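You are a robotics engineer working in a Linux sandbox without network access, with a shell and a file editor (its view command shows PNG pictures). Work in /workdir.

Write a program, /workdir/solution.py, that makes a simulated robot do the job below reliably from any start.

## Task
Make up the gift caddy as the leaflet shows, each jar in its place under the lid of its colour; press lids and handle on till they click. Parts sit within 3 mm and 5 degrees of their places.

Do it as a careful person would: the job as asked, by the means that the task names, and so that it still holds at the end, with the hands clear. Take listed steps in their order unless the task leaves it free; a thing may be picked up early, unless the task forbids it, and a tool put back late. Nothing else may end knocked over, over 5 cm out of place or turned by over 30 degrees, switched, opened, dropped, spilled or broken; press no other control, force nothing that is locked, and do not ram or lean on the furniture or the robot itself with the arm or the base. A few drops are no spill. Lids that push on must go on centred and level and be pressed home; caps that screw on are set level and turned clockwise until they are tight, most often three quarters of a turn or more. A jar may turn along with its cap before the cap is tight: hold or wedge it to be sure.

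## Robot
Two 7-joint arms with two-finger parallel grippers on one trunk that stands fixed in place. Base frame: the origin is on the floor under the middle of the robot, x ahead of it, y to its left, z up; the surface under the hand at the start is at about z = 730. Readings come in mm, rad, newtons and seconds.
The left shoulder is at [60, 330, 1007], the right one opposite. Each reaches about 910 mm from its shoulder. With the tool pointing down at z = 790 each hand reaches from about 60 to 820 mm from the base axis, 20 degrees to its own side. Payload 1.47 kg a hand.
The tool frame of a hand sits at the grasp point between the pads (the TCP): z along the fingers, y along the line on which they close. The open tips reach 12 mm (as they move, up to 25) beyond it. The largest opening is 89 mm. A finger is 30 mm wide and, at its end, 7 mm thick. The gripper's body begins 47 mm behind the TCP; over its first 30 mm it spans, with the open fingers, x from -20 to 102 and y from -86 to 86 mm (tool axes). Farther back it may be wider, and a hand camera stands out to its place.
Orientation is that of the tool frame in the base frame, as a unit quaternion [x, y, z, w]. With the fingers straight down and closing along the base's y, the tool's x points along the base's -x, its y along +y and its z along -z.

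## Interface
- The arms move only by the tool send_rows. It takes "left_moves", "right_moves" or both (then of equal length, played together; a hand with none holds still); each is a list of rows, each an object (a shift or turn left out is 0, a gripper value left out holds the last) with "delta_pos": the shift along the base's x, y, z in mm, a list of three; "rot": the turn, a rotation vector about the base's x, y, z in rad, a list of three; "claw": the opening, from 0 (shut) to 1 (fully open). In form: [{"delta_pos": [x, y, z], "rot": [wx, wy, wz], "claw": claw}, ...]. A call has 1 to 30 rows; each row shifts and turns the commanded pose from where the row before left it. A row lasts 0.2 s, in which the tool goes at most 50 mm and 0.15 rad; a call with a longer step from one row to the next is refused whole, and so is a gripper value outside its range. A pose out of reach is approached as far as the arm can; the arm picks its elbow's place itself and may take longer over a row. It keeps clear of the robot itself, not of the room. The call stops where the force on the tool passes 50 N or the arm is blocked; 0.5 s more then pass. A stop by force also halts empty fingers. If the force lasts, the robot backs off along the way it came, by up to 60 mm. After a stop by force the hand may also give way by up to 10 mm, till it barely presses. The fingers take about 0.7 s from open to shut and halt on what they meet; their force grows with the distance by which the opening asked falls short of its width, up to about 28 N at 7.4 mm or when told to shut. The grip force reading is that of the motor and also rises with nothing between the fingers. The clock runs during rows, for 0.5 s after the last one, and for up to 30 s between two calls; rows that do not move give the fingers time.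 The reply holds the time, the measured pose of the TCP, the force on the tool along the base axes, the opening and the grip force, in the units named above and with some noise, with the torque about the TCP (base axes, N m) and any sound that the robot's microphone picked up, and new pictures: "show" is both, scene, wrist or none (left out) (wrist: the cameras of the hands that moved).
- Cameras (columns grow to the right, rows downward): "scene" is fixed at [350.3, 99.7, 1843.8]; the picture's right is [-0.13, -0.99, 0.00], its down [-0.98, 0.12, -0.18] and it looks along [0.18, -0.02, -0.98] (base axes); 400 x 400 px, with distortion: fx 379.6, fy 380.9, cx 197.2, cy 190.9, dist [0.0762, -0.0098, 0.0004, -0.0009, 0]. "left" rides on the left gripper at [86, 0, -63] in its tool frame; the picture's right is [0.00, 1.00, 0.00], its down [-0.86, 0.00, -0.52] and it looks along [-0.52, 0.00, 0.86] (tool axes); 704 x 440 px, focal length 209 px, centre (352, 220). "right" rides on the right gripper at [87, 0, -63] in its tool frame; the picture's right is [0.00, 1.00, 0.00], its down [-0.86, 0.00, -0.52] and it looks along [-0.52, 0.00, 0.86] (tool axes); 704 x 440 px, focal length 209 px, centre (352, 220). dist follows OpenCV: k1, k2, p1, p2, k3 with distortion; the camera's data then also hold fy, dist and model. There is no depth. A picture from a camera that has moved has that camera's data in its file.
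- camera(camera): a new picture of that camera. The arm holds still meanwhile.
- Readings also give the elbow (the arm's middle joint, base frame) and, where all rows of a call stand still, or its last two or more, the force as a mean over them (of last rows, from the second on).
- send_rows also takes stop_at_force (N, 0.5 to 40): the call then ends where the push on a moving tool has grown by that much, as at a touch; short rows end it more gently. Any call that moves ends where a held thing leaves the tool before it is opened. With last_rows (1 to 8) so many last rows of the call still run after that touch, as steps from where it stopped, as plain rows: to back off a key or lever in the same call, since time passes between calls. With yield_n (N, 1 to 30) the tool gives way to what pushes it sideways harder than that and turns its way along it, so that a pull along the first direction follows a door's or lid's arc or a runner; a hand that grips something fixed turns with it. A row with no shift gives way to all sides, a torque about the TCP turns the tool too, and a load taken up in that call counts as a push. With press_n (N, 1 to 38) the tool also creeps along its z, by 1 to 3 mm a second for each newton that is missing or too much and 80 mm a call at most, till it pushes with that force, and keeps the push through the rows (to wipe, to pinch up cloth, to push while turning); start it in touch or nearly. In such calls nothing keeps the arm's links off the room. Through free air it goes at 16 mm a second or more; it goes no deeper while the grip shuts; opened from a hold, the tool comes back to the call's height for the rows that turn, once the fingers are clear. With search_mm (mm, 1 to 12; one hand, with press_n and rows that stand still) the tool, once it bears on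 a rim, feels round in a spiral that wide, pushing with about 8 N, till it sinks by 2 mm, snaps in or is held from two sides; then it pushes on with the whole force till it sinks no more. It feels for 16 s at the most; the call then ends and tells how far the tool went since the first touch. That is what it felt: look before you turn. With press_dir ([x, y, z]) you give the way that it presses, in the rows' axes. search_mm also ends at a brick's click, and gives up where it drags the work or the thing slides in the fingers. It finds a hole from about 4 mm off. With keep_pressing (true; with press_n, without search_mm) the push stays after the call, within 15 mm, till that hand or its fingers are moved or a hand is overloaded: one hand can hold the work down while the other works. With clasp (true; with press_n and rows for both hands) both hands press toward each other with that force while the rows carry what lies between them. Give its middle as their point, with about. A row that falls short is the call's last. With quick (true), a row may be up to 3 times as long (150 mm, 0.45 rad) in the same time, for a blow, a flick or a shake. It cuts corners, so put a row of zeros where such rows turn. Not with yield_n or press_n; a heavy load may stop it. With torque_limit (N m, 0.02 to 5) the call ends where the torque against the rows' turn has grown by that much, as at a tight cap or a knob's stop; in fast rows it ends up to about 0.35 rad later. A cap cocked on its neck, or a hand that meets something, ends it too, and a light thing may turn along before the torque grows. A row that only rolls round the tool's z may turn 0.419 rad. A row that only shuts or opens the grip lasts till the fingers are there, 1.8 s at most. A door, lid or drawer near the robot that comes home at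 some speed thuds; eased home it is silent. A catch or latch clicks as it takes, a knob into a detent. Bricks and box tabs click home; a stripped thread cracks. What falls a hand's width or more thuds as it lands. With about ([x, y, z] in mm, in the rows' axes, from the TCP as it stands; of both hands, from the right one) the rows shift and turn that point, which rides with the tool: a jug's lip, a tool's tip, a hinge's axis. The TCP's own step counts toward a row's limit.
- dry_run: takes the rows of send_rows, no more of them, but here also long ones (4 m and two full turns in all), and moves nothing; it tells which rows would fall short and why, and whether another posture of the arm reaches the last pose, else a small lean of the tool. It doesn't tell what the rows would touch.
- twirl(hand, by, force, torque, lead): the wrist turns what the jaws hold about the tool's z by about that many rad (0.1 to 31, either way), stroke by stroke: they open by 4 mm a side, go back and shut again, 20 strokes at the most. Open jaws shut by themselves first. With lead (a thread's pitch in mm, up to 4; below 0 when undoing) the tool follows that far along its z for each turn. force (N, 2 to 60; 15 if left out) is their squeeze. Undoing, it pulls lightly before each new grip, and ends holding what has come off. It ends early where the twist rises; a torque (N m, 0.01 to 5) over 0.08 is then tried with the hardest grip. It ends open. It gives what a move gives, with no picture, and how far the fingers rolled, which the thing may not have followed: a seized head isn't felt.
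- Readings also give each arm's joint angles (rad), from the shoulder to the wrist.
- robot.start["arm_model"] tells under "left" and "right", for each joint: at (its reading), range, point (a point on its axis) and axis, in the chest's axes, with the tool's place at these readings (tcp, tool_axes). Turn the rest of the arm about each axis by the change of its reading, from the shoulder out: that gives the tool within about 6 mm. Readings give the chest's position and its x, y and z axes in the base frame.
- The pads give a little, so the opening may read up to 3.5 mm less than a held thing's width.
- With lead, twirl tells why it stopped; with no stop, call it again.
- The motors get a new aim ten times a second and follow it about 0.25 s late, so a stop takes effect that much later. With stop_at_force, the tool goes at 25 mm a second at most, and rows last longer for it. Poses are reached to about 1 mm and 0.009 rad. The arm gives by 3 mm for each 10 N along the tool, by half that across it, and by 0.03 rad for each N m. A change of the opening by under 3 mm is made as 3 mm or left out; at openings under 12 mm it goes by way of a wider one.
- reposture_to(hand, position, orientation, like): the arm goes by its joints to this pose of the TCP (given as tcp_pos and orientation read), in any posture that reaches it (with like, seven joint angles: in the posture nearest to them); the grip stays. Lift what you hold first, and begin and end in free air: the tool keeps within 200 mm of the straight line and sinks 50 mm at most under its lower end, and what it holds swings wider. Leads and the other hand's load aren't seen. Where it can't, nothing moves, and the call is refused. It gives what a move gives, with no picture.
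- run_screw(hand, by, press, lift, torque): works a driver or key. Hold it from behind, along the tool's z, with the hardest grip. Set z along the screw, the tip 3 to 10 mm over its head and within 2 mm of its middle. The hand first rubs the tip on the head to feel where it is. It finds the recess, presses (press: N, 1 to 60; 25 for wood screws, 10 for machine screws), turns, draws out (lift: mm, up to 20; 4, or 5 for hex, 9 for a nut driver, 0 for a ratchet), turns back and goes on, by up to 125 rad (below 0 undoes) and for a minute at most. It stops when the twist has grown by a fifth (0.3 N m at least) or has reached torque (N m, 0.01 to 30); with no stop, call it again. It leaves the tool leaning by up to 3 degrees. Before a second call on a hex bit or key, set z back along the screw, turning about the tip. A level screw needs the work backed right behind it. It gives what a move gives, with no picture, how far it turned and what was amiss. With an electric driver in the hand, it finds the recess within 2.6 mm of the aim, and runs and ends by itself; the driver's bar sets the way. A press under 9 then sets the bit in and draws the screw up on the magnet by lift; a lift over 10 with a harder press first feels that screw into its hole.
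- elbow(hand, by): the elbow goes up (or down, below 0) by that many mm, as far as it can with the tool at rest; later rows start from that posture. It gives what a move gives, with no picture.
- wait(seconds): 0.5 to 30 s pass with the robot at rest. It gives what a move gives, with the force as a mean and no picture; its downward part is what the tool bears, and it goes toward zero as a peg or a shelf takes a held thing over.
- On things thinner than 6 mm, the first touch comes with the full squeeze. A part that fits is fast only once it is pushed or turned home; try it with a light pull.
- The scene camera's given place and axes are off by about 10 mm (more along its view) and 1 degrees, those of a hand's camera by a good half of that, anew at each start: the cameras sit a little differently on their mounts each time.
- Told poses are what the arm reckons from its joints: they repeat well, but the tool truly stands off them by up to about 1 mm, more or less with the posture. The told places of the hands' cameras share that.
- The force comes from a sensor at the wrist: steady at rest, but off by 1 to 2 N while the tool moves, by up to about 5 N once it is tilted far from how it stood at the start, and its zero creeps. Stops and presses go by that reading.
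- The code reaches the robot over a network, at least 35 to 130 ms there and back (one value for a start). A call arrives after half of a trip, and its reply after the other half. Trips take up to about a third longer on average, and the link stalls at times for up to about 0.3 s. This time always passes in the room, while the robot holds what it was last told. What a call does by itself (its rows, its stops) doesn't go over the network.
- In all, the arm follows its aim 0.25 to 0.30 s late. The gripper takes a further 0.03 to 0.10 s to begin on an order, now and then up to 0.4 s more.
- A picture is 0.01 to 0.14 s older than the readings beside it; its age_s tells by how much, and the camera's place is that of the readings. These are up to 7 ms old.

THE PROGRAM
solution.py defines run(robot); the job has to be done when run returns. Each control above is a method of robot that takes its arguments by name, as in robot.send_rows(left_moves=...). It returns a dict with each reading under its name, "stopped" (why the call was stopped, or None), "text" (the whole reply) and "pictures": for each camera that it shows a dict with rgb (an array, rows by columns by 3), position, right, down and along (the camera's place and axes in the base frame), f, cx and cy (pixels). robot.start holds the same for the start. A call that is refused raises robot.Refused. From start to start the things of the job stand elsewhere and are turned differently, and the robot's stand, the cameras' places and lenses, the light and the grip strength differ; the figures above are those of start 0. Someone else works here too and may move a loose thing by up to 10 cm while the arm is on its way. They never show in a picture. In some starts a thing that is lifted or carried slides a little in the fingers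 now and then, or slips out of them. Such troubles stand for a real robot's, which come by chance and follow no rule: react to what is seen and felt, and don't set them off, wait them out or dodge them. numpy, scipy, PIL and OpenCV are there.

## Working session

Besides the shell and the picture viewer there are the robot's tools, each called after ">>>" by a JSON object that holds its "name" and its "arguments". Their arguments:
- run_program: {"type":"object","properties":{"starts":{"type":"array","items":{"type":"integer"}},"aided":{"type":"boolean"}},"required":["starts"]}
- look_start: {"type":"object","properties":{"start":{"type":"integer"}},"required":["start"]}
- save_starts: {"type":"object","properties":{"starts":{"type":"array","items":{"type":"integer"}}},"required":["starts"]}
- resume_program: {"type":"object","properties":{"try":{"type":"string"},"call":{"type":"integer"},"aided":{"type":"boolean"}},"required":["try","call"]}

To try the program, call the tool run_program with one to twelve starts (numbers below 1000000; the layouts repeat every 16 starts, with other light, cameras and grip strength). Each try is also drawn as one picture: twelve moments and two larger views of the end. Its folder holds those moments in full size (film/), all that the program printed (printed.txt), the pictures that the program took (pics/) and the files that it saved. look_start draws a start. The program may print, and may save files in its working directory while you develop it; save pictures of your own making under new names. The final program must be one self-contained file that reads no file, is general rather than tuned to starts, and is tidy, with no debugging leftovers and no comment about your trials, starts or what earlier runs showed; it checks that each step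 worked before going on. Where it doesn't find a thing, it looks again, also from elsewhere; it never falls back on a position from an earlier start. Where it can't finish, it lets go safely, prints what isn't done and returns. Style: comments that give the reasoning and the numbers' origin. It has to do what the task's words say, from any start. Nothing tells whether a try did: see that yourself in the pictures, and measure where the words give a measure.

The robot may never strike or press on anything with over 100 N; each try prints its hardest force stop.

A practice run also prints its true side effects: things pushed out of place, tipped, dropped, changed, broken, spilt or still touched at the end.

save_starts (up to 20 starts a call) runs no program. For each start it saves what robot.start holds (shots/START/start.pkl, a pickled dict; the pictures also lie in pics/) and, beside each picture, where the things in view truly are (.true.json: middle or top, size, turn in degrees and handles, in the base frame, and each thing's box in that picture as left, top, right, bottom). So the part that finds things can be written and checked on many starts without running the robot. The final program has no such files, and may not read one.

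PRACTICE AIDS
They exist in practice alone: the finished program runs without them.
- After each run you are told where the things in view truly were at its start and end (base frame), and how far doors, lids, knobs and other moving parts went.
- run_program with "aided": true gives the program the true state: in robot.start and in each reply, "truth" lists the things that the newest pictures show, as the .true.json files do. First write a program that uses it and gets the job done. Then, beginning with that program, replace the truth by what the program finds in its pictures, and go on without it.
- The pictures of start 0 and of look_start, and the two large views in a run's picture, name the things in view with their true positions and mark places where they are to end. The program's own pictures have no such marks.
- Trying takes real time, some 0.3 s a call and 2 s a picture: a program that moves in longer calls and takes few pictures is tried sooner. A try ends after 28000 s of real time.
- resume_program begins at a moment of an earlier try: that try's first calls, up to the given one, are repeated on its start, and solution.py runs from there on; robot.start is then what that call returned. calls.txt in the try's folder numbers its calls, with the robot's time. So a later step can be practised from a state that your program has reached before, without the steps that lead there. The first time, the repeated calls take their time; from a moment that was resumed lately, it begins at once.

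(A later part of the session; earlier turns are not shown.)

```bash
cd /workdir && cat src/65_* src/70_* src/75_* 
```

```text
# ---------------------------------------------------------------- kinds of things

@dataclasses.dataclass
class Kind:
    shape: Shape
    levels: tuple               # heights of the level edges by which it is searched for
    width: float                # between the pads
    gaps: tuple = ()            # the opening to come with, and the one to let go with
    grasps: list = ()           # the tool's poses in its frame
    turns: list = (pose(),)     # the turns that leave it the same
    leans: list = (pose(),)     # how it may give way when it is gripped
    half: float = 0.0           # of a flat part: half its length
    paint: np.ndarray = None    # of a jar or lid: points that show its colour, and the way they face

    @property
    def is_round(self):
        return len(self.turns) > 2


ANY_WAY = [standing(0, 0, 0, yaw) for yaw in range(-180, 180, 15)]
ROUND_TILTS = (-16, -8, 0, 8, 15, 22, 30, 38, 46, 53, 60)
BOTH_WAYS = [pose(), standing(0, 0, 0, 180)]


def pinches(offsets, levels, tilts, width, yaws=(0,)):
    return [pinch(x, level, yaw, tilt, width) for x, level, tilt, yaw in itertools.product(offsets, levels, tilts, yaws)]


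# The fingers lean to reach far. On a jar they stay 2 mm above the caddy's rim, on a lid 2 mm above
# the table. A short divider is taken beside its middle, where the long one will cross it; the card
# near an end, so that the finger behind it finds room between two lids.
JARS = Kind(JAR, (JAR_HEIGHT, *BAND), 54, (78, 64), pinches([0], [RIM - FLOOR + 2], (*ROUND_TILTS, 67), 54),
            ANY_WAY, paint=np.array([(*(way * (JAR_RADIUS + 0.3)), np.mean(BAND), *way, 0) for way in ring(60)]))
LIDS = Kind(LID, (12.8,), 58, (80, 68), pinches([0], [2], ROUND_TILTS, 58),
            ANY_WAY, paint=np.array([(*(way * 15), LID_HEIGHT, *UP) for way in ring(30)]))
LONG = Kind(LONG_DIVIDER, (40,), 4, (28, 20), pinches((0, -58, 58), (10, 20), (0, 12, 24, 36, 46), 4), BOTH_WAYS, half=105)
SHORT = Kind(SHORT_DIVIDER, (40,), 4, (28, 20), pinches((-26, 26), (10, 20), (0, 12, 24, 36), 4), BOTH_WAYS, half=69)
CARDS = Kind(CARD, (68,), 3, (24, 13), pinches((-28, 28), [58], (0,), 3, (0, 180)),
             leans=[swung(X, lean, 63 * UP) for lean in (0, -6, -10, -13, 6, 10, 13)], half=35)
HANDLES = Kind(HANDLE, (BAR,), 16, (50, 40), pinches((0, -25), [BAR - 19], (0, 15, 30, 45, 55, 65, 72), 16), BOTH_WAYS, half=123)
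CADDIES = Kind(CADDY, (RIM,), 6, (30, 26), [standing(0, 0, 0, yaw) @ pose(109 * Y) @ grasp for yaw in (0, 180)
                                            for grasp in pinches((-34, 34), [18], (-8, -4, 0, 4, 8), 6, (0, 180))], half=134)


class Thing:
    """A part of the kit. It stands by itself, or rides with a parent: a hand, the caddy, a jar."""

    def __init__(self, name, kind, seat=None, colour=None):
        self.name, self.kind, self.seat, self.colour = name, kind, seat, colour
        self.parent, self.local, self.origin = None, None, None
        self.lost = self.doubted = False

    @property
    def pose(self):
        return self.parent.pose @ self.local if self.parent else self.local

    def put(self, T, parent=None):
        self.parent, self.local = parent, inverse(parent.pose) @ T if parent else T

    def solids(self):
        return self.kind.shape.at(self.pose)


# ---------------------------------------------------------------- one arm

class Trouble(Exception):
    """A step did not work out."""


class Arm:
    """Moves one arm and keeps its latest readings. Every move starts from the measured pose, so
    what a stop or a sagging load did to the commanded pose never adds up."""

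    FARTHEST, NEAREST = 637.0, 215.0     # shoulder to wrist, with some bend left in the elbow

    def __init__(self, robot, side):
        self.robot, self.side, self.sign = robot, side, 1 if side == "left" else -1
        self.linkage = Linkage(robot.start, side)
        self.rest = pose((350, self.sign * 320, 980), tool_axes(0, 10))
        self.rest_joints = next(self.linkage.postures(self.rest))
        self.load, self.clicked = None, False
        self.read(robot.start)
        self.idle_force = self.force
        told = robot.start["pictures"][side]
        axes = Rotation.from_matrix(np.c_[told["right"], told["down"], told["along"]]).as_matrix()
        self.mount = inverse(self.pose) @ pose(told["position"], axes)

    def read(self, reply):
        own = {key[len(self.side) + 1:]: value for key, value in reply.items() if key.startswith(self.side + "_")}
        self.pose = pose(own["tcp_pos"], Rotation.from_quat(own["orientation"]).as_matrix())
        self.force, self.joints = np.array(own["force"]), np.array(own["joint angles"])
        self.opening, self.stopped = own["opening"], reply["stopped"]
        self.clicked |= "snap" in (reply.get("heard") or "")

    def send(self, rows, **options):
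        for first in range(0, len(rows), 30):
            reply = self.robot.send_rows(**{self.side + "_moves": rows[first:first + 30]}, **options)
            self.read(reply)
            if self.stopped:
                break
        return reply

    def move(self, *goals, step=35.0, guard=None):
        """Goes straight from pose to pose, `step` mm a row; with a guard (N) only until it feels
        that much. Tells whether it went the whole way."""
        if all(steps_between(self.pose, goal, 2.5) == 1 for goal in goals) and not guard:
            return True
        rows = []
        for A, B in zip((self.pose, *goals), goals):
            count = steps_between(A, B, step)
            rows += [dict(delta_pos=list((B - A)[:3, 3] / count), rot=list(turn_between(A, B) / count))] * count
        self.send(rows, **({"stop_at_force": guard} if guard else {}))
        return not self.stopped

    def swing(self, goal, joints):
        """Goes by the joints, which also puts the elbow in its place. Tells whether it got there."""
        try:
            self.read(self.robot.reposture_to(hand=self.side, position=list(goal[:3, 3]), like=list(joints),
                                              orientation=list(Rotation.from_matrix(goal[:3, :3]).as_quat())))
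        except self.robot.Refused:
            return False
        return not self.stopped

    def grip(self, opening):
        if abs(opening - self.opening) > 1.5:
            self.send([dict(claw=min(1.0, opening / WIDE_OPEN))])

    def press(self, most, deepest):
        """Pushes straight down until it hears a click (True), or feels `most` N or has sunk by
        `deepest` mm (False), and eases off again.

        The arm gives about 1 mm for each newton, mostly at its shoulder. So the push is made as a
        turn about the shoulder, and what still pulls sideways is taken out from step to step;
        otherwise the hand would drag the work along."""
        anchor, lever = self.pose, self.pose[:3, 3] - self.linkage.shoulder
        turn = 3.5 * np.cross(UP, lever) / (lever[:2] @ lever[:2])
        total = np.r_[-(self.force - self.idle_force)[2] * UP, 0, 0, 0]
        while not self.clicked and total[2] > -2 * most - deepest:
            push, off = self.force - self.idle_force, (anchor - self.pose)[:3, 3]
            if push[2] > most or off[2] > deepest:
                break
            shift = np.cross(turn, lever) + (0.7 * off + 0.12 * push) * (1, 1, 0)
            self.send([dict(delta_pos=list(shift), rot=list(turn))])
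            total += np.r_[shift, turn]
            dbg("   press", self.force - self.idle_force, (self.pose - anchor)[:3, 3], self.clicked)
            if self.stopped:
                return self.clicked     # a stop eases off by itself
        self.send([dict(delta_pos=list(-total[:3] / 4), rot=list(-total[3:] / 4))] * 4)
        return self.clicked

    def picture(self):
        # A picture is up to 0.14 s older than its readings, so the hand first comes to rest.
        reply = self.send([dict(delta_pos=[0, 0, 0])] * 2, show="wrist")
        self.idle_force = self.force
        return reply["pictures"][self.side]

    def view(self, picture, tool, hidden_by=()):
        own = [solid.placed(tool) for solid in fingers(self.opening) + HAND_BODY[:1]]
        return View(picture, tool @ self.mount, own + list(hidden_by))

    def reaches(self, T, spare=0):
        return self.NEAREST + spare < self.linkage.stretch(T) < self.FARTHEST - spare

    def bearing(self, place):
        """The direction (degrees) from the shoulder to a place."""
        out = place - self.linkage.shoulder
        return np.degrees(np.arctan2(out[1], out[0]))

    def bends(self, joints):
        """The arm's course from shoulder to hand as rows of point and radius, as the cameras see
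        it. The housings of elbow and wrist stand out along their axes, to the arm's own side."""
        T, points, axes = self.linkage.forward(joints)
        elbow, wrist, out = points[3], points[5], self.sign * axes
        forearm = out[4] * np.sign(out[4] @ (wrist - elbow))
        return np.array([(*points[1], 62), (*elbow, 60), (*(elbow + 78 * out[3]), 66),
                         (*(wrist - 275 * forearm + 65 * out[3]), 48), (*(wrist - 250 * forearm), 48),
                         (*(wrist - 165 * forearm), 42), (*(wrist + 62 * out[5]), 42), (*wrist, 44),
                         (*carry(T, -self.linkage.wrist_back * UP), 44), (*carry(T, -170 * UP), 44)])

    def links(self, joints):
        """The arm as a string of balls, no more than 35 mm apart."""
        bends = self.bends(joints)
        return np.vstack([np.linspace(a, b, int(np.linalg.norm(b - a) / 35) + 2) for a, b in zip(bends, bends[1:])])

    def hand(self, T=None):
        return [solid.placed(self.pose if T is None else T) for solid in fingers(self.opening) + HAND_BODY + [HAND_CAMERA]]

    def solids(self, at_rest=False):
        T, joints = (self.rest, self.rest_joints) if at_rest else (self.pose, self.joints)
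        bends = self.bends(joints)
        return self.hand(T) + [tube(a[3] + 10, a[:3], b[:3]) for a, b in zip(bends, bends[1:])]

    def skin(self, slide=0):
        """The hand with what it holds, in the tool frame; the load also as if it had slid down."""
        held = [carry(inverse(self.pose) @ raised(self.load.pose, -by), self.load.kind.shape.skin)
                for by in {0, slide} if self.load]
        return np.vstack([hand_skin(round(self.opening))] + held)


# ---------------------------------------------------------------- what stands where

# The leaflet's plan of the jars, back row first and from left to right, in the caddy's frame.
CELLS = dict(red=(36, 72), yellow=(36, 0), green=(36, -72), pink=(-36, 72), blue=(-36, 0), orange=(-36, -72))
LID_HOME = 60.0         # a closed lid's underside above the jar's
LIDS_TOP = FLOOR + LID_HOME + LID_HEIGHT
POCKET_FLOOR, POCKET_TOP = 4.0, 20.0
CARD_FALL = 8.0         # the card slides the last mm by itself, where the lids leave no room for a finger
HANDLE_HOME = 10.0

# Where the left camera goes to see the table (place, yaw, tilt, roll); the right one mirrors it.
# The turns about all three axes are what reveals the camera's mount.
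SURVEY = [((560, 250, 1090), 0, 30, 0), ((700, 260, 1060), 0, 48, 0), ((620, 100, 1070), -45, 25, 15),
          ((520, 120, 1050), -90, 10, 0), ((560, 330, 1050), 55, 15, -15), ((480, 200, 1080), -20, 38, -18),
          ((600, 60, 1020), -10, 5, 0)]

SURE = 0.4              # a fit's support from which on the thing counts as seen


def search(plan, shape, base, levels, yaws, count):
    """The likeliest poses of a shape, each fitted to the views, with its support; best first."""
    spans = dict(x=5, y=5, yaw=3) if len(yaws) > 1 else dict(x=5, y=5)
    found = [fit(shape, T, plan.views, spans) for T in plan.places_for(shape, base, levels, yaws, count)]
    return sorted(found, key=lambda pair: -pair[1])


class Table:
    """The arms, the kit and all that is in their way."""

    def __init__(self, robot):
        self.arms = [Arm(robot, "left"), Arm(robot, "right")]
        self.caddy = Thing("caddy", CADDIES)
        self.dividers = [Thing("long divider", LONG, standing(0, 0, FLOOR, 90)),
                         Thing("first short divider", SHORT, standing(0, 36, FLOOR)),
                         Thing("second short divider", SHORT, standing(0, -36, FLOOR))]
        self.jars = [Thing(f"{colour} jar", JARS, standing(*cell, FLOOR), colour) for colour, cell in CELLS.items()]
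        self.lids = [Thing(f"{jar.colour} lid", LIDS, raised(jar.seat, LID_HOME), jar.colour) for jar in self.jars]
        self.card = Thing("card", CARDS, standing(-78.5, 0, POCKET_FLOOR + CARD_FALL, -90))
        self.handle = Thing("handle", HANDLES, standing(0, 0, HANDLE_HOME, 90))
        self.parts = [*self.dividers, *self.jars, *self.lids, self.card, self.handle]
        self.fixtures, self.ground = [], []

    def other(self, arm):
        return self.arms[arm is self.arms[0]]

    def solids(self, *but):
        """All that is known to stand there, but for some things and whatever rides with them."""
        things = [thing for thing in [self.caddy] + self.parts
                  if thing.local is not None and thing not in but and thing.parent not in but]
        return self.fixtures + [solid for thing in things for solid in thing.solids()]

    def obstacles(self, arm, *but, other_rests=False):
        return self.solids(arm, *but) + self.other(arm).solids(other_rests) + self.ground

    def look(self, arm):
        return arm.view(arm.picture(), arm.pose, self.other(arm).hand())

    def survey(self):
        """Finds the cameras' mounts and everything on the table; if need be, from more places."""
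        views, points = [], []
        # The left elbow may begin right next to the wall; that way it only draws away from it.
        left = self.arms[0]
        T, joints = left.linkage.leaned(left.joints, 12)
        if joints is not None:
            left.swing(T, joints)
        for arm in self.arms[::-1]:
            arm.swing(arm.rest, arm.rest_joints)
            arm.grip(WIDE_OPEN)
        for offset in ((0, 0, 0), (-70, -30, -20)):
            for arm in self.arms:
                pictures, tools = [], []
                for place, yaw, tilt, roll in SURVEY:
                    axes = tool_axes(arm.sign * yaw, tilt, arm.sign * roll)
                    T = pose(np.add(place, offset) * (1, arm.sign, 1) - axes @ CAMERA_AT, axes)
                    arm.swing(T, next(arm.linkage.postures(T)))
                    pictures.append(arm.picture())
                    tools.append(arm.pose)
                arm.swing(arm.rest, arm.rest_joints)
                arm.mount, seen = calibrate(pictures, tools, arm.mount)
                points.append(seen)
                views += [arm.view(picture, tool) for picture, tool in zip(pictures, tools)]
            plan = Plan(views, (270, -620), (1010, 720))
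            missing = self.identify(plan)
            if not missing:
                self.fixtures += LEAFLET.at(find_leaflet(np.vstack(points), views, self.caddy.pose[:3, 3]))
                self.add_wall(find_wall(plan))
                self.ground = [Clutter(plan, self.solids()), box((200, 1200), (-1500, 1500), (TABLE - 40, TABLE))]
                return
        raise Trouble("can't find the " + ", ".join(missing))

    def add_wall(self, wall):
        self.fixtures.append(wall)
        for arm in self.arms:
            arm.linkage.leftmost = wall.T[1, 3] - wall.half[1] - 170

    def identify(self, plan):
        """Finds the kit in a plan of the whole table, and tells what is missing."""
        views, base, missing = plan.views, TABLE + STAND_FLOOR, []
        for thing in self.jars + self.lids:
            thing.local = None

        def best(name, shape, *how):
            T, support = (search(plan, shape, *how) or [(pose(), 0)])[0]
            dbg(name, T[:3, 3], round(yaw_of(T), 1), round(support, 2))
            if support < SURE + 0.05:
                missing.append(name)
            return T

        self.caddy.put(either_way(best("caddy", CADDY, TABLE, (RIM,), range(0, 180, 3), 3), pocket_sign, views))
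        # A flat part alone looks like any straight edge, so each is searched for with its stand.
        filled = sum((shape.moved(slot) for shape, slot in RACK_SLOTS), RACK)
        rack = best("dividers", filled, base, (40, -2), range(0, 360, 3), 3)
        for divider, (shape, slot) in zip(self.dividers, RACK_SLOTS):
            divider.put(fit(shape, rack @ slot, views, dict(x=8, y=2, yaw=1))[0])
        card = best("card", CARD + CARD_STAND, base, (68, 14.5, -4), range(0, 180, 6), 12)
        self.card.put(either_way(card, print_sign, views))
        self.handle.put(best("handle", HANDLE + HANDLE_STAND, base, (BAR, 35.5, -2), range(0, 180, 3), 3))
        self.fixtures = RACK.at(rack) + CARD_STAND.at(card) + HANDLE_STAND.at(self.handle.pose)
        for things in (self.jars, self.lids):
            kind = things[0].kind
            found = [T for T, support in search(plan, kind.shape, TABLE, kind.levels, (0,), 16)
                     if support > SURE and self.has_room(kind.shape, T)]
            tints = [tint_at(kind.paint, T, views, kind.shape.at(T)) for T in found]
            errors = np.array([[hue_error(tint, thing.colour) + 90 * (abs(tint) < 0.15) for tint in tints]
                               for thing in things])
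            named = {i: j for i, j in zip(*linear_sum_assignment(errors)) if errors[i, j] < 20}
            for i, thing in enumerate(things):
                if i in named:
                    thing.put(found[named[i]])
                else:
                    missing.append(thing.name)
            dbg([(thing.colour, *thing.pose[:2, 3].round().astype(int).tolist()) for thing in things if thing.local is not None])
        return missing

    def fitted(self, thing, views, spans, frame=None, guess=None):
        """A thing's pose as new views show it, and its support. The fit starts from its known pose
        and the spans count in its own frame, unless others are given."""
        guess = thing.pose if guess is None else guess
        frame = guess if frame is None else frame
        local = inverse(frame) @ guess
        T, support = fit(thing.kind.shape.moved(local), frame, views, spans, self.solids(thing) + self.riders(thing))
        return T @ local, support

    def refit(self, thing, views, spans):
        """Corrects a thing's pose from new views, and tells whether they bear it out."""
        T, support = self.fitted(thing, views, spans)
        dbg(f"  fit {thing.name}: {support:.2f}", (T - thing.pose)[:3, 3], np.degrees(turn_between(thing.pose, T)), truth=(thing, T))
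        # Faint edges, such as a clear jar's from above, will do if they are just where expected.
        seen = support > SURE or (support > 0.6 * SURE and np.linalg.norm((T - thing.pose)[:3, 3]) < 2)
        if seen:
            thing.put(T, thing.parent)
        return seen

    def has_room(self, shape, T, *but):
        """Whether a shape at T keeps out of all known things. A clear jar's foot looks much like a lid."""
        return clearance(carry(T, shape.skin), self.solids(*but)) > -4

    def has_colour(self, thing, T, views):
        """Whether the views show the colour of a jar or lid where they would if it stood at T."""
        found = tint_at(thing.kind.paint, T, views, thing.kind.shape.at(T) + self.solids(thing))
        return abs(found) > 0.15 and hue_error(found, thing.colour) < 20

    def riders(self, thing):
        return [solid for part in self.parts if part.parent is thing for solid in part.solids()]
```

```bash
cd /workdir && cat src/80_* ; sed -n 1,230p src/90_*
```

```text
# ---------------------------------------------------------------- planning

RISE = 45.0     # things are reached and left by at least this much of straight way up
SLIDE = 20.0    # about as far as a thing can slide down between the pads and still be held
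HOVER = SLIDE + 8       # how far above its surroundings a load waits for the last look


def strain(arm, T, opening, obstacles, spare):
    """How awkward it is for the hand to come straight down to T; infinite if it can't, with some
    mm and degrees to spare."""
    twist = abs(wrapped(yaw_of(T) - arm.bearing(T[:3, 3])))
    lean = np.degrees(np.arccos(min(1, -T[2, 2])))
    # The last joint turns by 172 degrees either way; a leaning hand's camera meets the arm sooner.
    if twist + spare > (168 if lean < 10 else 133) or not (arm.reaches(T, spare) and arm.reaches(raised(T, RISE), spare)):
        return np.inf
    gap = 12.0
    for height in (0, 15, RISE):
        gap = clearance(carry(raised(T, height), hand_skin(opening)), obstacles, gap)
        if gap < 0.1 + spare / 3:
            return np.inf
    return 14 / gap + twist / 45 + lean / 12 + max(0, arm.linkage.stretch(raised(T, RISE)) - 590) / 10


def easiest(arm, poses, grasp, opening, obstacles, count, spare=3):
    """The easiest few of a thing's poses at which the hand can hold it by this grasp, with their strain."""
    rated = sorted(((strain(arm, T @ grasp, opening, obstacles, spare), T) for T in poses), key=lambda pair: pair[0])
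    fitting = ((cost, T) for cost, T in rated if cost < np.inf
               and any(clearance(arm.links(q), obstacles) > spare for q in arm.linkage.postures(T @ grasp)))
    return list(itertools.islice(fitting, count))


def drawn_in(arm, T, by=0):
    """T, drawn toward the table's front middle by some mm, or as far as the arm's reach demands."""
    inward = unit(np.r_[300 - T[0, 3], -T[1, 3], 0])
    return shifted(T, inward * max(by, 1.3 * (arm.linkage.stretch(T) + 2 - arm.FARTHEST)))


def straight(arm, joints, *poses):
    """The joints every 25 mm on a straight way from pose to pose; None if the arm can't follow."""
    way = [joints]
    for A, B in zip(poses, poses[1:]):
        for share in np.linspace(0, 1, steps_between(A, B, 25) + 1)[1:]:
            way.append(arm.linkage.follow(way[-1], between(A, B, share)))
            if way[-1] is None:
                return None
    return way


@dataclasses.dataclass
class Way:
    up: list                # the poses up to where the hand crosses over
    down: list              # the poses from where it has crossed
    joints: np.ndarray      # the arm's joints when it has crossed
    swings: bool            # whether it crosses by the joints rather than in a straight line


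def route(arm, joints, start, goal, skin, obstacles, swings, then=(), like=None):
    """The lowest clear way from start to goal that goes up, across and down, and from which the arm
    can go straight on to some further poses; None if there is none. A swing by the joints gets more
    room, since its way is less exactly known, and must keep a load upright; it ends in a posture
    like the given joints, else in one of the usual ones."""
    margin = 22 if swings else 9

    def tools(way):
        return [arm.linkage.forward(q)[0] for q in way]

    def gap(way):
        return min(clearance(carry(T, skin), obstacles) for T in tools(way))

    def room(way):
        return min(clearance(arm.links(q), obstacles) for q in way)

    def crossings(q, A, B):
        if not swings:
            yield straight(arm, q, A, B)
            return
        for end in arm.linkage.postures(B) if like is None else (straight(arm, like, goal, B) or [])[-1:]:
            way = list(np.linspace(q, end, int(np.abs(end - q).max() / 0.04) + 2))
            if not arm.load or all(T[2, :3] @ start[2, :3] > 0.93 for T in tools(way)):
                yield way

    for inset, rise in itertools.product((0, 60, 130), (0, 15, 30, 50, 75, 100, 130, 165, 200, 240)):
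        level = min(start[2, 3], goal[2, 3]) + rise
        up, down = ([raised(T, min(RISE, height)), drawn_in(arm, raised(T, height), inset)]
                    for T in (start, goal) for height in [max(0, level - T[2, 3])])
        if min(clearance(carry(T, skin), obstacles) for T in (up[1], down[1])) < margin:
            continue
        lifting = straight(arm, joints, start, up[0])
        rising = lifting and straight(arm, lifting[-1], *up)
        for crossing in crossings(rising[-1], up[1], down[1]) if rising else ():
            sinking = crossing and gap(crossing) > margin - 2 and straight(arm, crossing[-1], down[1], down[0])
            ending = sinking and straight(arm, sinking[-1], down[0], goal, *then)
            if (ending and gap(rising[1:] + sinking) > 0
                    and room(lifting + rising + crossing + sinking + ending) > min(0, room([joints]) - 2)):
                return Way(up, [down[1], down[0], goal], crossing[-1], swings)
    return None


@dataclasses.dataclass
class Choice:
    """How to take a thing."""
    arm: Arm
    grasp: np.ndarray       # the tool's pose in the thing's frame ...
    turn: np.ndarray        # ... after this turn of the thing, which leaves it the same
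    joints: np.ndarray      # the posture in which the arm comes above it


def outlook(target, bearing, slope, distance):
    """The tool's pose from which its camera sees the target along a bearing, at `slope` degrees
    from straight down. The target then shows in the upper half of the picture, clear of the fingers."""
    ray, axes = tool_axes(bearing, slope)[:, 2], tool_axes(bearing, slope + 8)
    return pose(target - distance * ray - axes @ CAMERA_AT, axes)


# ---------------------------------------------------------------- the job

class Job(Table):

    # ------------------------------------------------------------ getting about

    def way_to(self, arm, goal, then=(), like=None, styles=None):
        """An empty hand rather swings, which also sets its posture. A full one rather goes straight,
        and if it can, high enough for a load that slides."""
        obstacles = self.obstacles(arm)
        ways = (route(arm, arm.joints, arm.pose, goal, arm.skin(slide), obstacles, swings, then, like)
                for slide in ((SLIDE, 0) if arm.load else (0,)) for swings in styles or (not arm.load, bool(arm.load)))
        return next(filter(None, ways), None)

    def travel(self, arm, way):
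        if not way:
            raise Trouble(f"the {arm.side} hand has no clear way")
        if not way.swings:
            arm.move(*way.up, *way.down)
        elif arm.move(*way.up) and arm.swing(way.down[0], way.joints):
            arm.move(*way.down[1:])
        elif not arm.stopped:
            # The robot has refused the swing.
            return self.travel(arm, self.way_to(arm, way.down[-1], styles=[False]))
        if arm.load:
            self.check_hold(arm)
        if arm.stopped or steps_between(arm.pose, way.down[-1], 12) > 1:
            raise Trouble(f"the {arm.side} hand didn't get there: {arm.stopped or 'out of reach'}")

    def retire(self, arm):
        """Takes an arm to its resting place; if the other one is in its way, that one goes first."""
        if np.linalg.norm((arm.pose - arm.rest)[:3, 3]) > 10:
            way, other = self.way_to(arm, arm.rest), self.other(arm)
            if not way:
                self.travel(other, self.way_to(other, other.rest))
            self.travel(arm, way or self.way_to(arm, arm.rest))

    def visit(self, arm, poses):
        """Takes the empty hand to the first of the poses that it can get to, and looks."""
        obstacles = self.obstacles(arm)
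        for T in poses:
            if arm.reaches(T) and clearance(carry(T, hand_skin(89)), obstacles) > 25:
                way = self.way_to(arm, T)
                if way:
                    self.travel(arm, way)
                    arm.grip(WIDE_OPEN)
                    return [self.look(arm)]
        return []

    def watch(self, arm, thing):
        """Has the free hand look at what the other one holds, from beside its fingers."""
        T, blind = thing.pose, self.other(arm).hand() + self.solids(thing)
        points = carry(T, thing.kind.shape.edges[::6, :3])
        target = points.mean(axis=0) - 25 * UP

        def merit(tool):
            eye = carry(tool, CAMERA_AT)
            seen = ~np.any([solid.hides(eye, points) for solid in blind], axis=0)
            return seen.mean() * (0.3 + abs(unit(target - eye) @ thing.parent.pose[:3, 1])) / np.linalg.norm(target - eye) * (eye[2] - TABLE) ** 0.5

        bearings = arm.bearing(target) + np.arange(-60, 61, 15)
        poses = [outlook(target, *how) for how in itertools.product(bearings, (35, 45, 55), (230, 290))]
        return self.visit(arm, sorted(poses, key=merit, reverse=True))

    def find_again(self, thing):
        """Searches for a thing around its last place, from several sides."""
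        dbg("find again", thing.name)
        last = thing.pose[:3, 3]
        free = [arm for arm in self.arms if not arm.load]
        arm = min(free, key=lambda arm: np.linalg.norm(last - arm.linkage.shoulder))
        if len(free) == 2:
            self.retire(self.other(arm))
        kind, views = thing.kind, []
        for aside in (0, -50, 50):
            views += self.visit(arm, [outlook(last, arm.bearing(last) + aside * share, slope, distance)
                                      for share in (1, 0.5) for slope in (15, 28, 40) for distance in (290, 350)])
            if len(views) < 2:
                continue
            plan = Plan(views, last[:2] - 150 - kind.half, last[:2] + 150 + kind.half)
            yaws = (0,) if kind.is_round else yaw_of(thing.pose) + np.arange(-45, 46, 3)
            for T, support in search(plan, kind.shape, last[2], kind.levels, yaws, 6):
                right = not thing.colour or self.has_colour(thing, T, views)
                dbg("  candidate", T[:3, 3], round(support, 2), right)
                if support > SURE and right:
                    thing.lost = False
                    return thing.put(T)
        raise Trouble(f"can't find the {thing.name}")

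    # ------------------------------------------------------------ taking and leaving

    def check_hold(self, arm):
        thing = arm.load
        if arm.opening < 0.5 * thing.kind.width:
            thing.put(pose((*thing.pose[:2, 3], thing.origin[2, 3]), thing.origin[:3, :3]))
            arm.load, thing.lost = None, True
            raise Trouble(f"the {thing.name} slipped out of the fingers")

    def choose(self, thing, start, goal):
        """How a thing is most easily taken at the start and put at the goal; None if it can't be.
        In a tight spot a round thing is also tried from the sides between the usual ones."""
        tries = (self.best_choice(thing, start, goal, aside) for aside in ((0, 5, -5) if thing.kind.is_round else (0,)))
        return next(filter(None, tries), None)

    def best_choice(self, thing, start, goal, aside):
        kind, options = thing.kind, []
        for arm in self.arms:
            obstacles = self.obstacles(arm, thing, other_rests=True)
            for grasp in kind.grasps:
                puts = easiest(arm, [goal @ turn for turn in kind.turns], grasp, kind.gaps[1], obstacles, 3)
                poses = [start @ standing(0, 0, 0, aside) @ turn @ lean for turn in kind.turns for lean in kind.leans]
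                takes = puts and easiest(arm, poses, grasp, kind.gaps[0], obstacles, 3)
                # A grasp is the safer the deeper and the nearer the middle it is.
                risk = np.linalg.norm(grasp[:3, 3]) / 8
                options += [(a + b + risk + np.linalg.norm(turn_between(A, B)) / 2, arm, obstacles, grasp, A, B)
                            for a, A in takes for b, B in puts]
        for cost, arm, obstacles, grasp, A, B in sorted(options, key=lambda option: option[0])[:12]:
            above, over = raised(A @ grasp, RISE), raised(B @ grasp, RISE)
            loaded = np.vstack([hand_skin(kind.width), carry(inverse(grasp), kind.shape.skin)])
            # Either the arm begins in a usual posture, or in that which leads to one at the goal.
            backward = (way[-1] for q in itertools.islice(arm.linkage.postures(over), 1)
                        for way in [straight(arm, q, over, above)] if way)
            for joints in itertools.chain(itertools.islice(arm.linkage.postures(above), 2), backward):
                if (route(arm, joints, above, over, loaded, obstacles, False, [B @ grasp]) and
                        route(arm, arm.rest_joints, arm.rest, above, hand_skin(kind.gaps[0]), obstacles, True, [A @ grasp], joints)):
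                    dbg(f"{thing.name}: {arm.side} cost {cost:.1f} tilt {np.degrees(np.arccos(min(1, -(A @ grasp)[2, 2]))):.0f} x {grasp[0, 3]:.0f}",
                        f"yaw {yaw_of(A @ grasp):.0f} -> {yaw_of(B @ grasp):.0f}", joints)
                    return Choice(arm, grasp, inverse(start) @ A, joints)
        return None

    def free_spots(self, thing):
        """Bare places in the front of the table with room for the fingers, nearest to a thing first."""
        spots = np.array(list(itertools.product(range(400, 701, 30), range(-270, 391, 30), [TABLE + 8])))
        room = np.min([solid.distance(spots) for solid in self.solids(thing) + self.ground[:1]], axis=0)
        # Half way to the caddy both arms are likely to reach it.
        aim = (thing.pose + 2 * self.caddy.pose)[:3, 3] / 3 * (0.75, 1, 1)
        return [standing(x, y, TABLE) for x, y, _ in sorted(spots[room > 62], key=lambda spot: np.linalg.norm(spot - aim))]

    def fetch(self, thing):
        """Takes a thing so that it can go to its place. Where no grasp serves at both ends, a jar
        or lid is first set down on a bare spot."""
        choice = self.choose(thing, thing.pose, self.seat_of(thing))
        if not choice and thing.kind.is_round:
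            for spot in self.free_spots(thing)[:30:3]:
                first = self.choose(thing, spot, self.seat_of(thing)) and self.choose(thing, thing.pose, spot)
                if first:
                    self.take(thing, first)
                    self.set_down(first.arm, spot)
                    choice = self.choose(thing, thing.pose, self.seat_of(thing))
                    break
        if not choice:
            raise Trouble(f"no hand can take the {thing.name} to its place")
        self.take(thing, choice)

    def set_down(self, arm, spot):
        thing = arm.load
        spot = spot @ self.hover(arm, spot, 30)
        if self.lower(arm, spot) > 10:
            raise Trouble(f"something is in the way of the {thing.name}")
        self.let_go(arm, None)
        thing.put(standing(*thing.pose[:2, 3], TABLE, yaw_of(thing.pose)))
        thing.lost = not self.refit(thing, [self.look(arm)], dict(x=8, y=8, yaw=3))

    def take(self, thing, choice):
        kind, arm, grasp, turn = thing.kind, choice.arm, choice.grasp, choice.turn
        self.retire(self.other(arm))
        arm.grip(kind.gaps[0])
        T = thing.pose @ turn @ grasp
        approach = functools.partial(self.way_to, arm, raised(T, RISE), [T], choice.joints)
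        way = approach(styles=[True])
        if not way:
            self.retire(arm)
        self.travel(arm, way or approach())
        spans = dict(x=8, y=8) if kind.is_round else dict(x=8, y=5, yaw=2)
        if not self.refit(thing, [self.look(arm)], spans):
            thing.lost = True
            raise Trouble(f"the {thing.name} has been moved")
        T, above = thing.pose @ turn, arm.pose
        if arm.move(raised(T @ grasp, RISE - 5), T @ grasp, step=5, guard=4):
            arm.grip(0)
        if arm.stopped or abs(arm.opening - kind.width) > min(3.5, kind.width / 2):
            dbg("  no grip", arm.opening, arm.stopped, (T @ grasp - arm.pose)[:3, 3])
            arm.grip(kind.gaps[0])
            arm.move(above)
            raise Trouble(f"the fingers missed the {thing.name}")
        # The pads centre it between them and square it up; along them it stays where it stood.
        slip = (inverse(arm.pose) @ T @ grasp)[:3, 3] * (1, 0, 1)
        thing.origin, arm.clicked = thing.pose, False
        thing.parent, thing.local, thing.doubted, arm.load = arm, pose(slip) @ inverse(grasp), False, thing
        dbg("  gripped", arm.opening, slip, arm.force - arm.idle_force)
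        if not kind.is_round and not arm.move(raised(arm.pose, 15), step=5, guard=20):
            dbg("  stuck", arm.force - arm.idle_force)
            self.check_hold(arm)
            self.let_go(arm, None)
            raise Trouble(f"the {thing.name} sticks in its stand")

    def let_go(self, arm, parent):
        thing = arm.load
        thing.put(thing.pose, parent)
        arm.load = None
        arm.grip(thing.kind.gaps[1])
        arm.move(raised(arm.pose, RISE), step=15)

    def hover(self, arm, goal, height, back=0):
        """Brings the load above its goal, its underside at that height over the table and, if
        wished, a little back so that it hides less. Gives the turn of the goal that it chose."""
        thing = arm.load
        grasp, kind = inverse(thing.local), thing.kind
        puts = easiest(arm, [goal @ turn for turn in kind.turns], grasp, kind.gaps[1], self.obstacles(arm), 6, spare=0)
        puts.sort(key=lambda put: put[0] + np.linalg.norm(turn_between(thing.pose, put[1])) / 2)
        for _, T in puts:
            above = drawn_in(arm, shifted(T, (TABLE + height - T[2, 3]) * UP - back * T[:3, 0]) @ grasp)
            way = self.way_to(arm, above, [T @ grasp])
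            if way:
                self.travel(arm, way)
                return inverse(goal) @ T
        raise Trouble(f"the {thing.name} can't be brought to its place")

    def in_hand(self, arm, views):
        """The load's pose as the views show it, and whether it has slid between the pads. That
        counts only where it fits the pictures clearly better than the grasp as it was made."""
        thing = arm.load
        pads = arm.pose @ pose((0, 0, tip_length(thing.kind.width) - 8))
        kept = self.fitted(thing, views, dict(x=3, z=4, pitch=3), pads)
        slid = max((self.fitted(thing, views, dict(x=7, z=7, pitch=7), pads, raised(thing.pose, -by))
                    for by in np.linspace(0, SLIDE, 3)), key=lambda pair: pair[1])
        has_slid = slid[1] > max(kept[1] + 0.12, 0.6 * SURE)
        dbg("  in hand", len(views), round(kept[1], 2), round(slid[1], 2), "SLID" * has_slid, (slid[0] - thing.pose)[:3, 3], truth=(thing, thing.pose))
        return (slid if has_slid else kept)[0], has_slid
```

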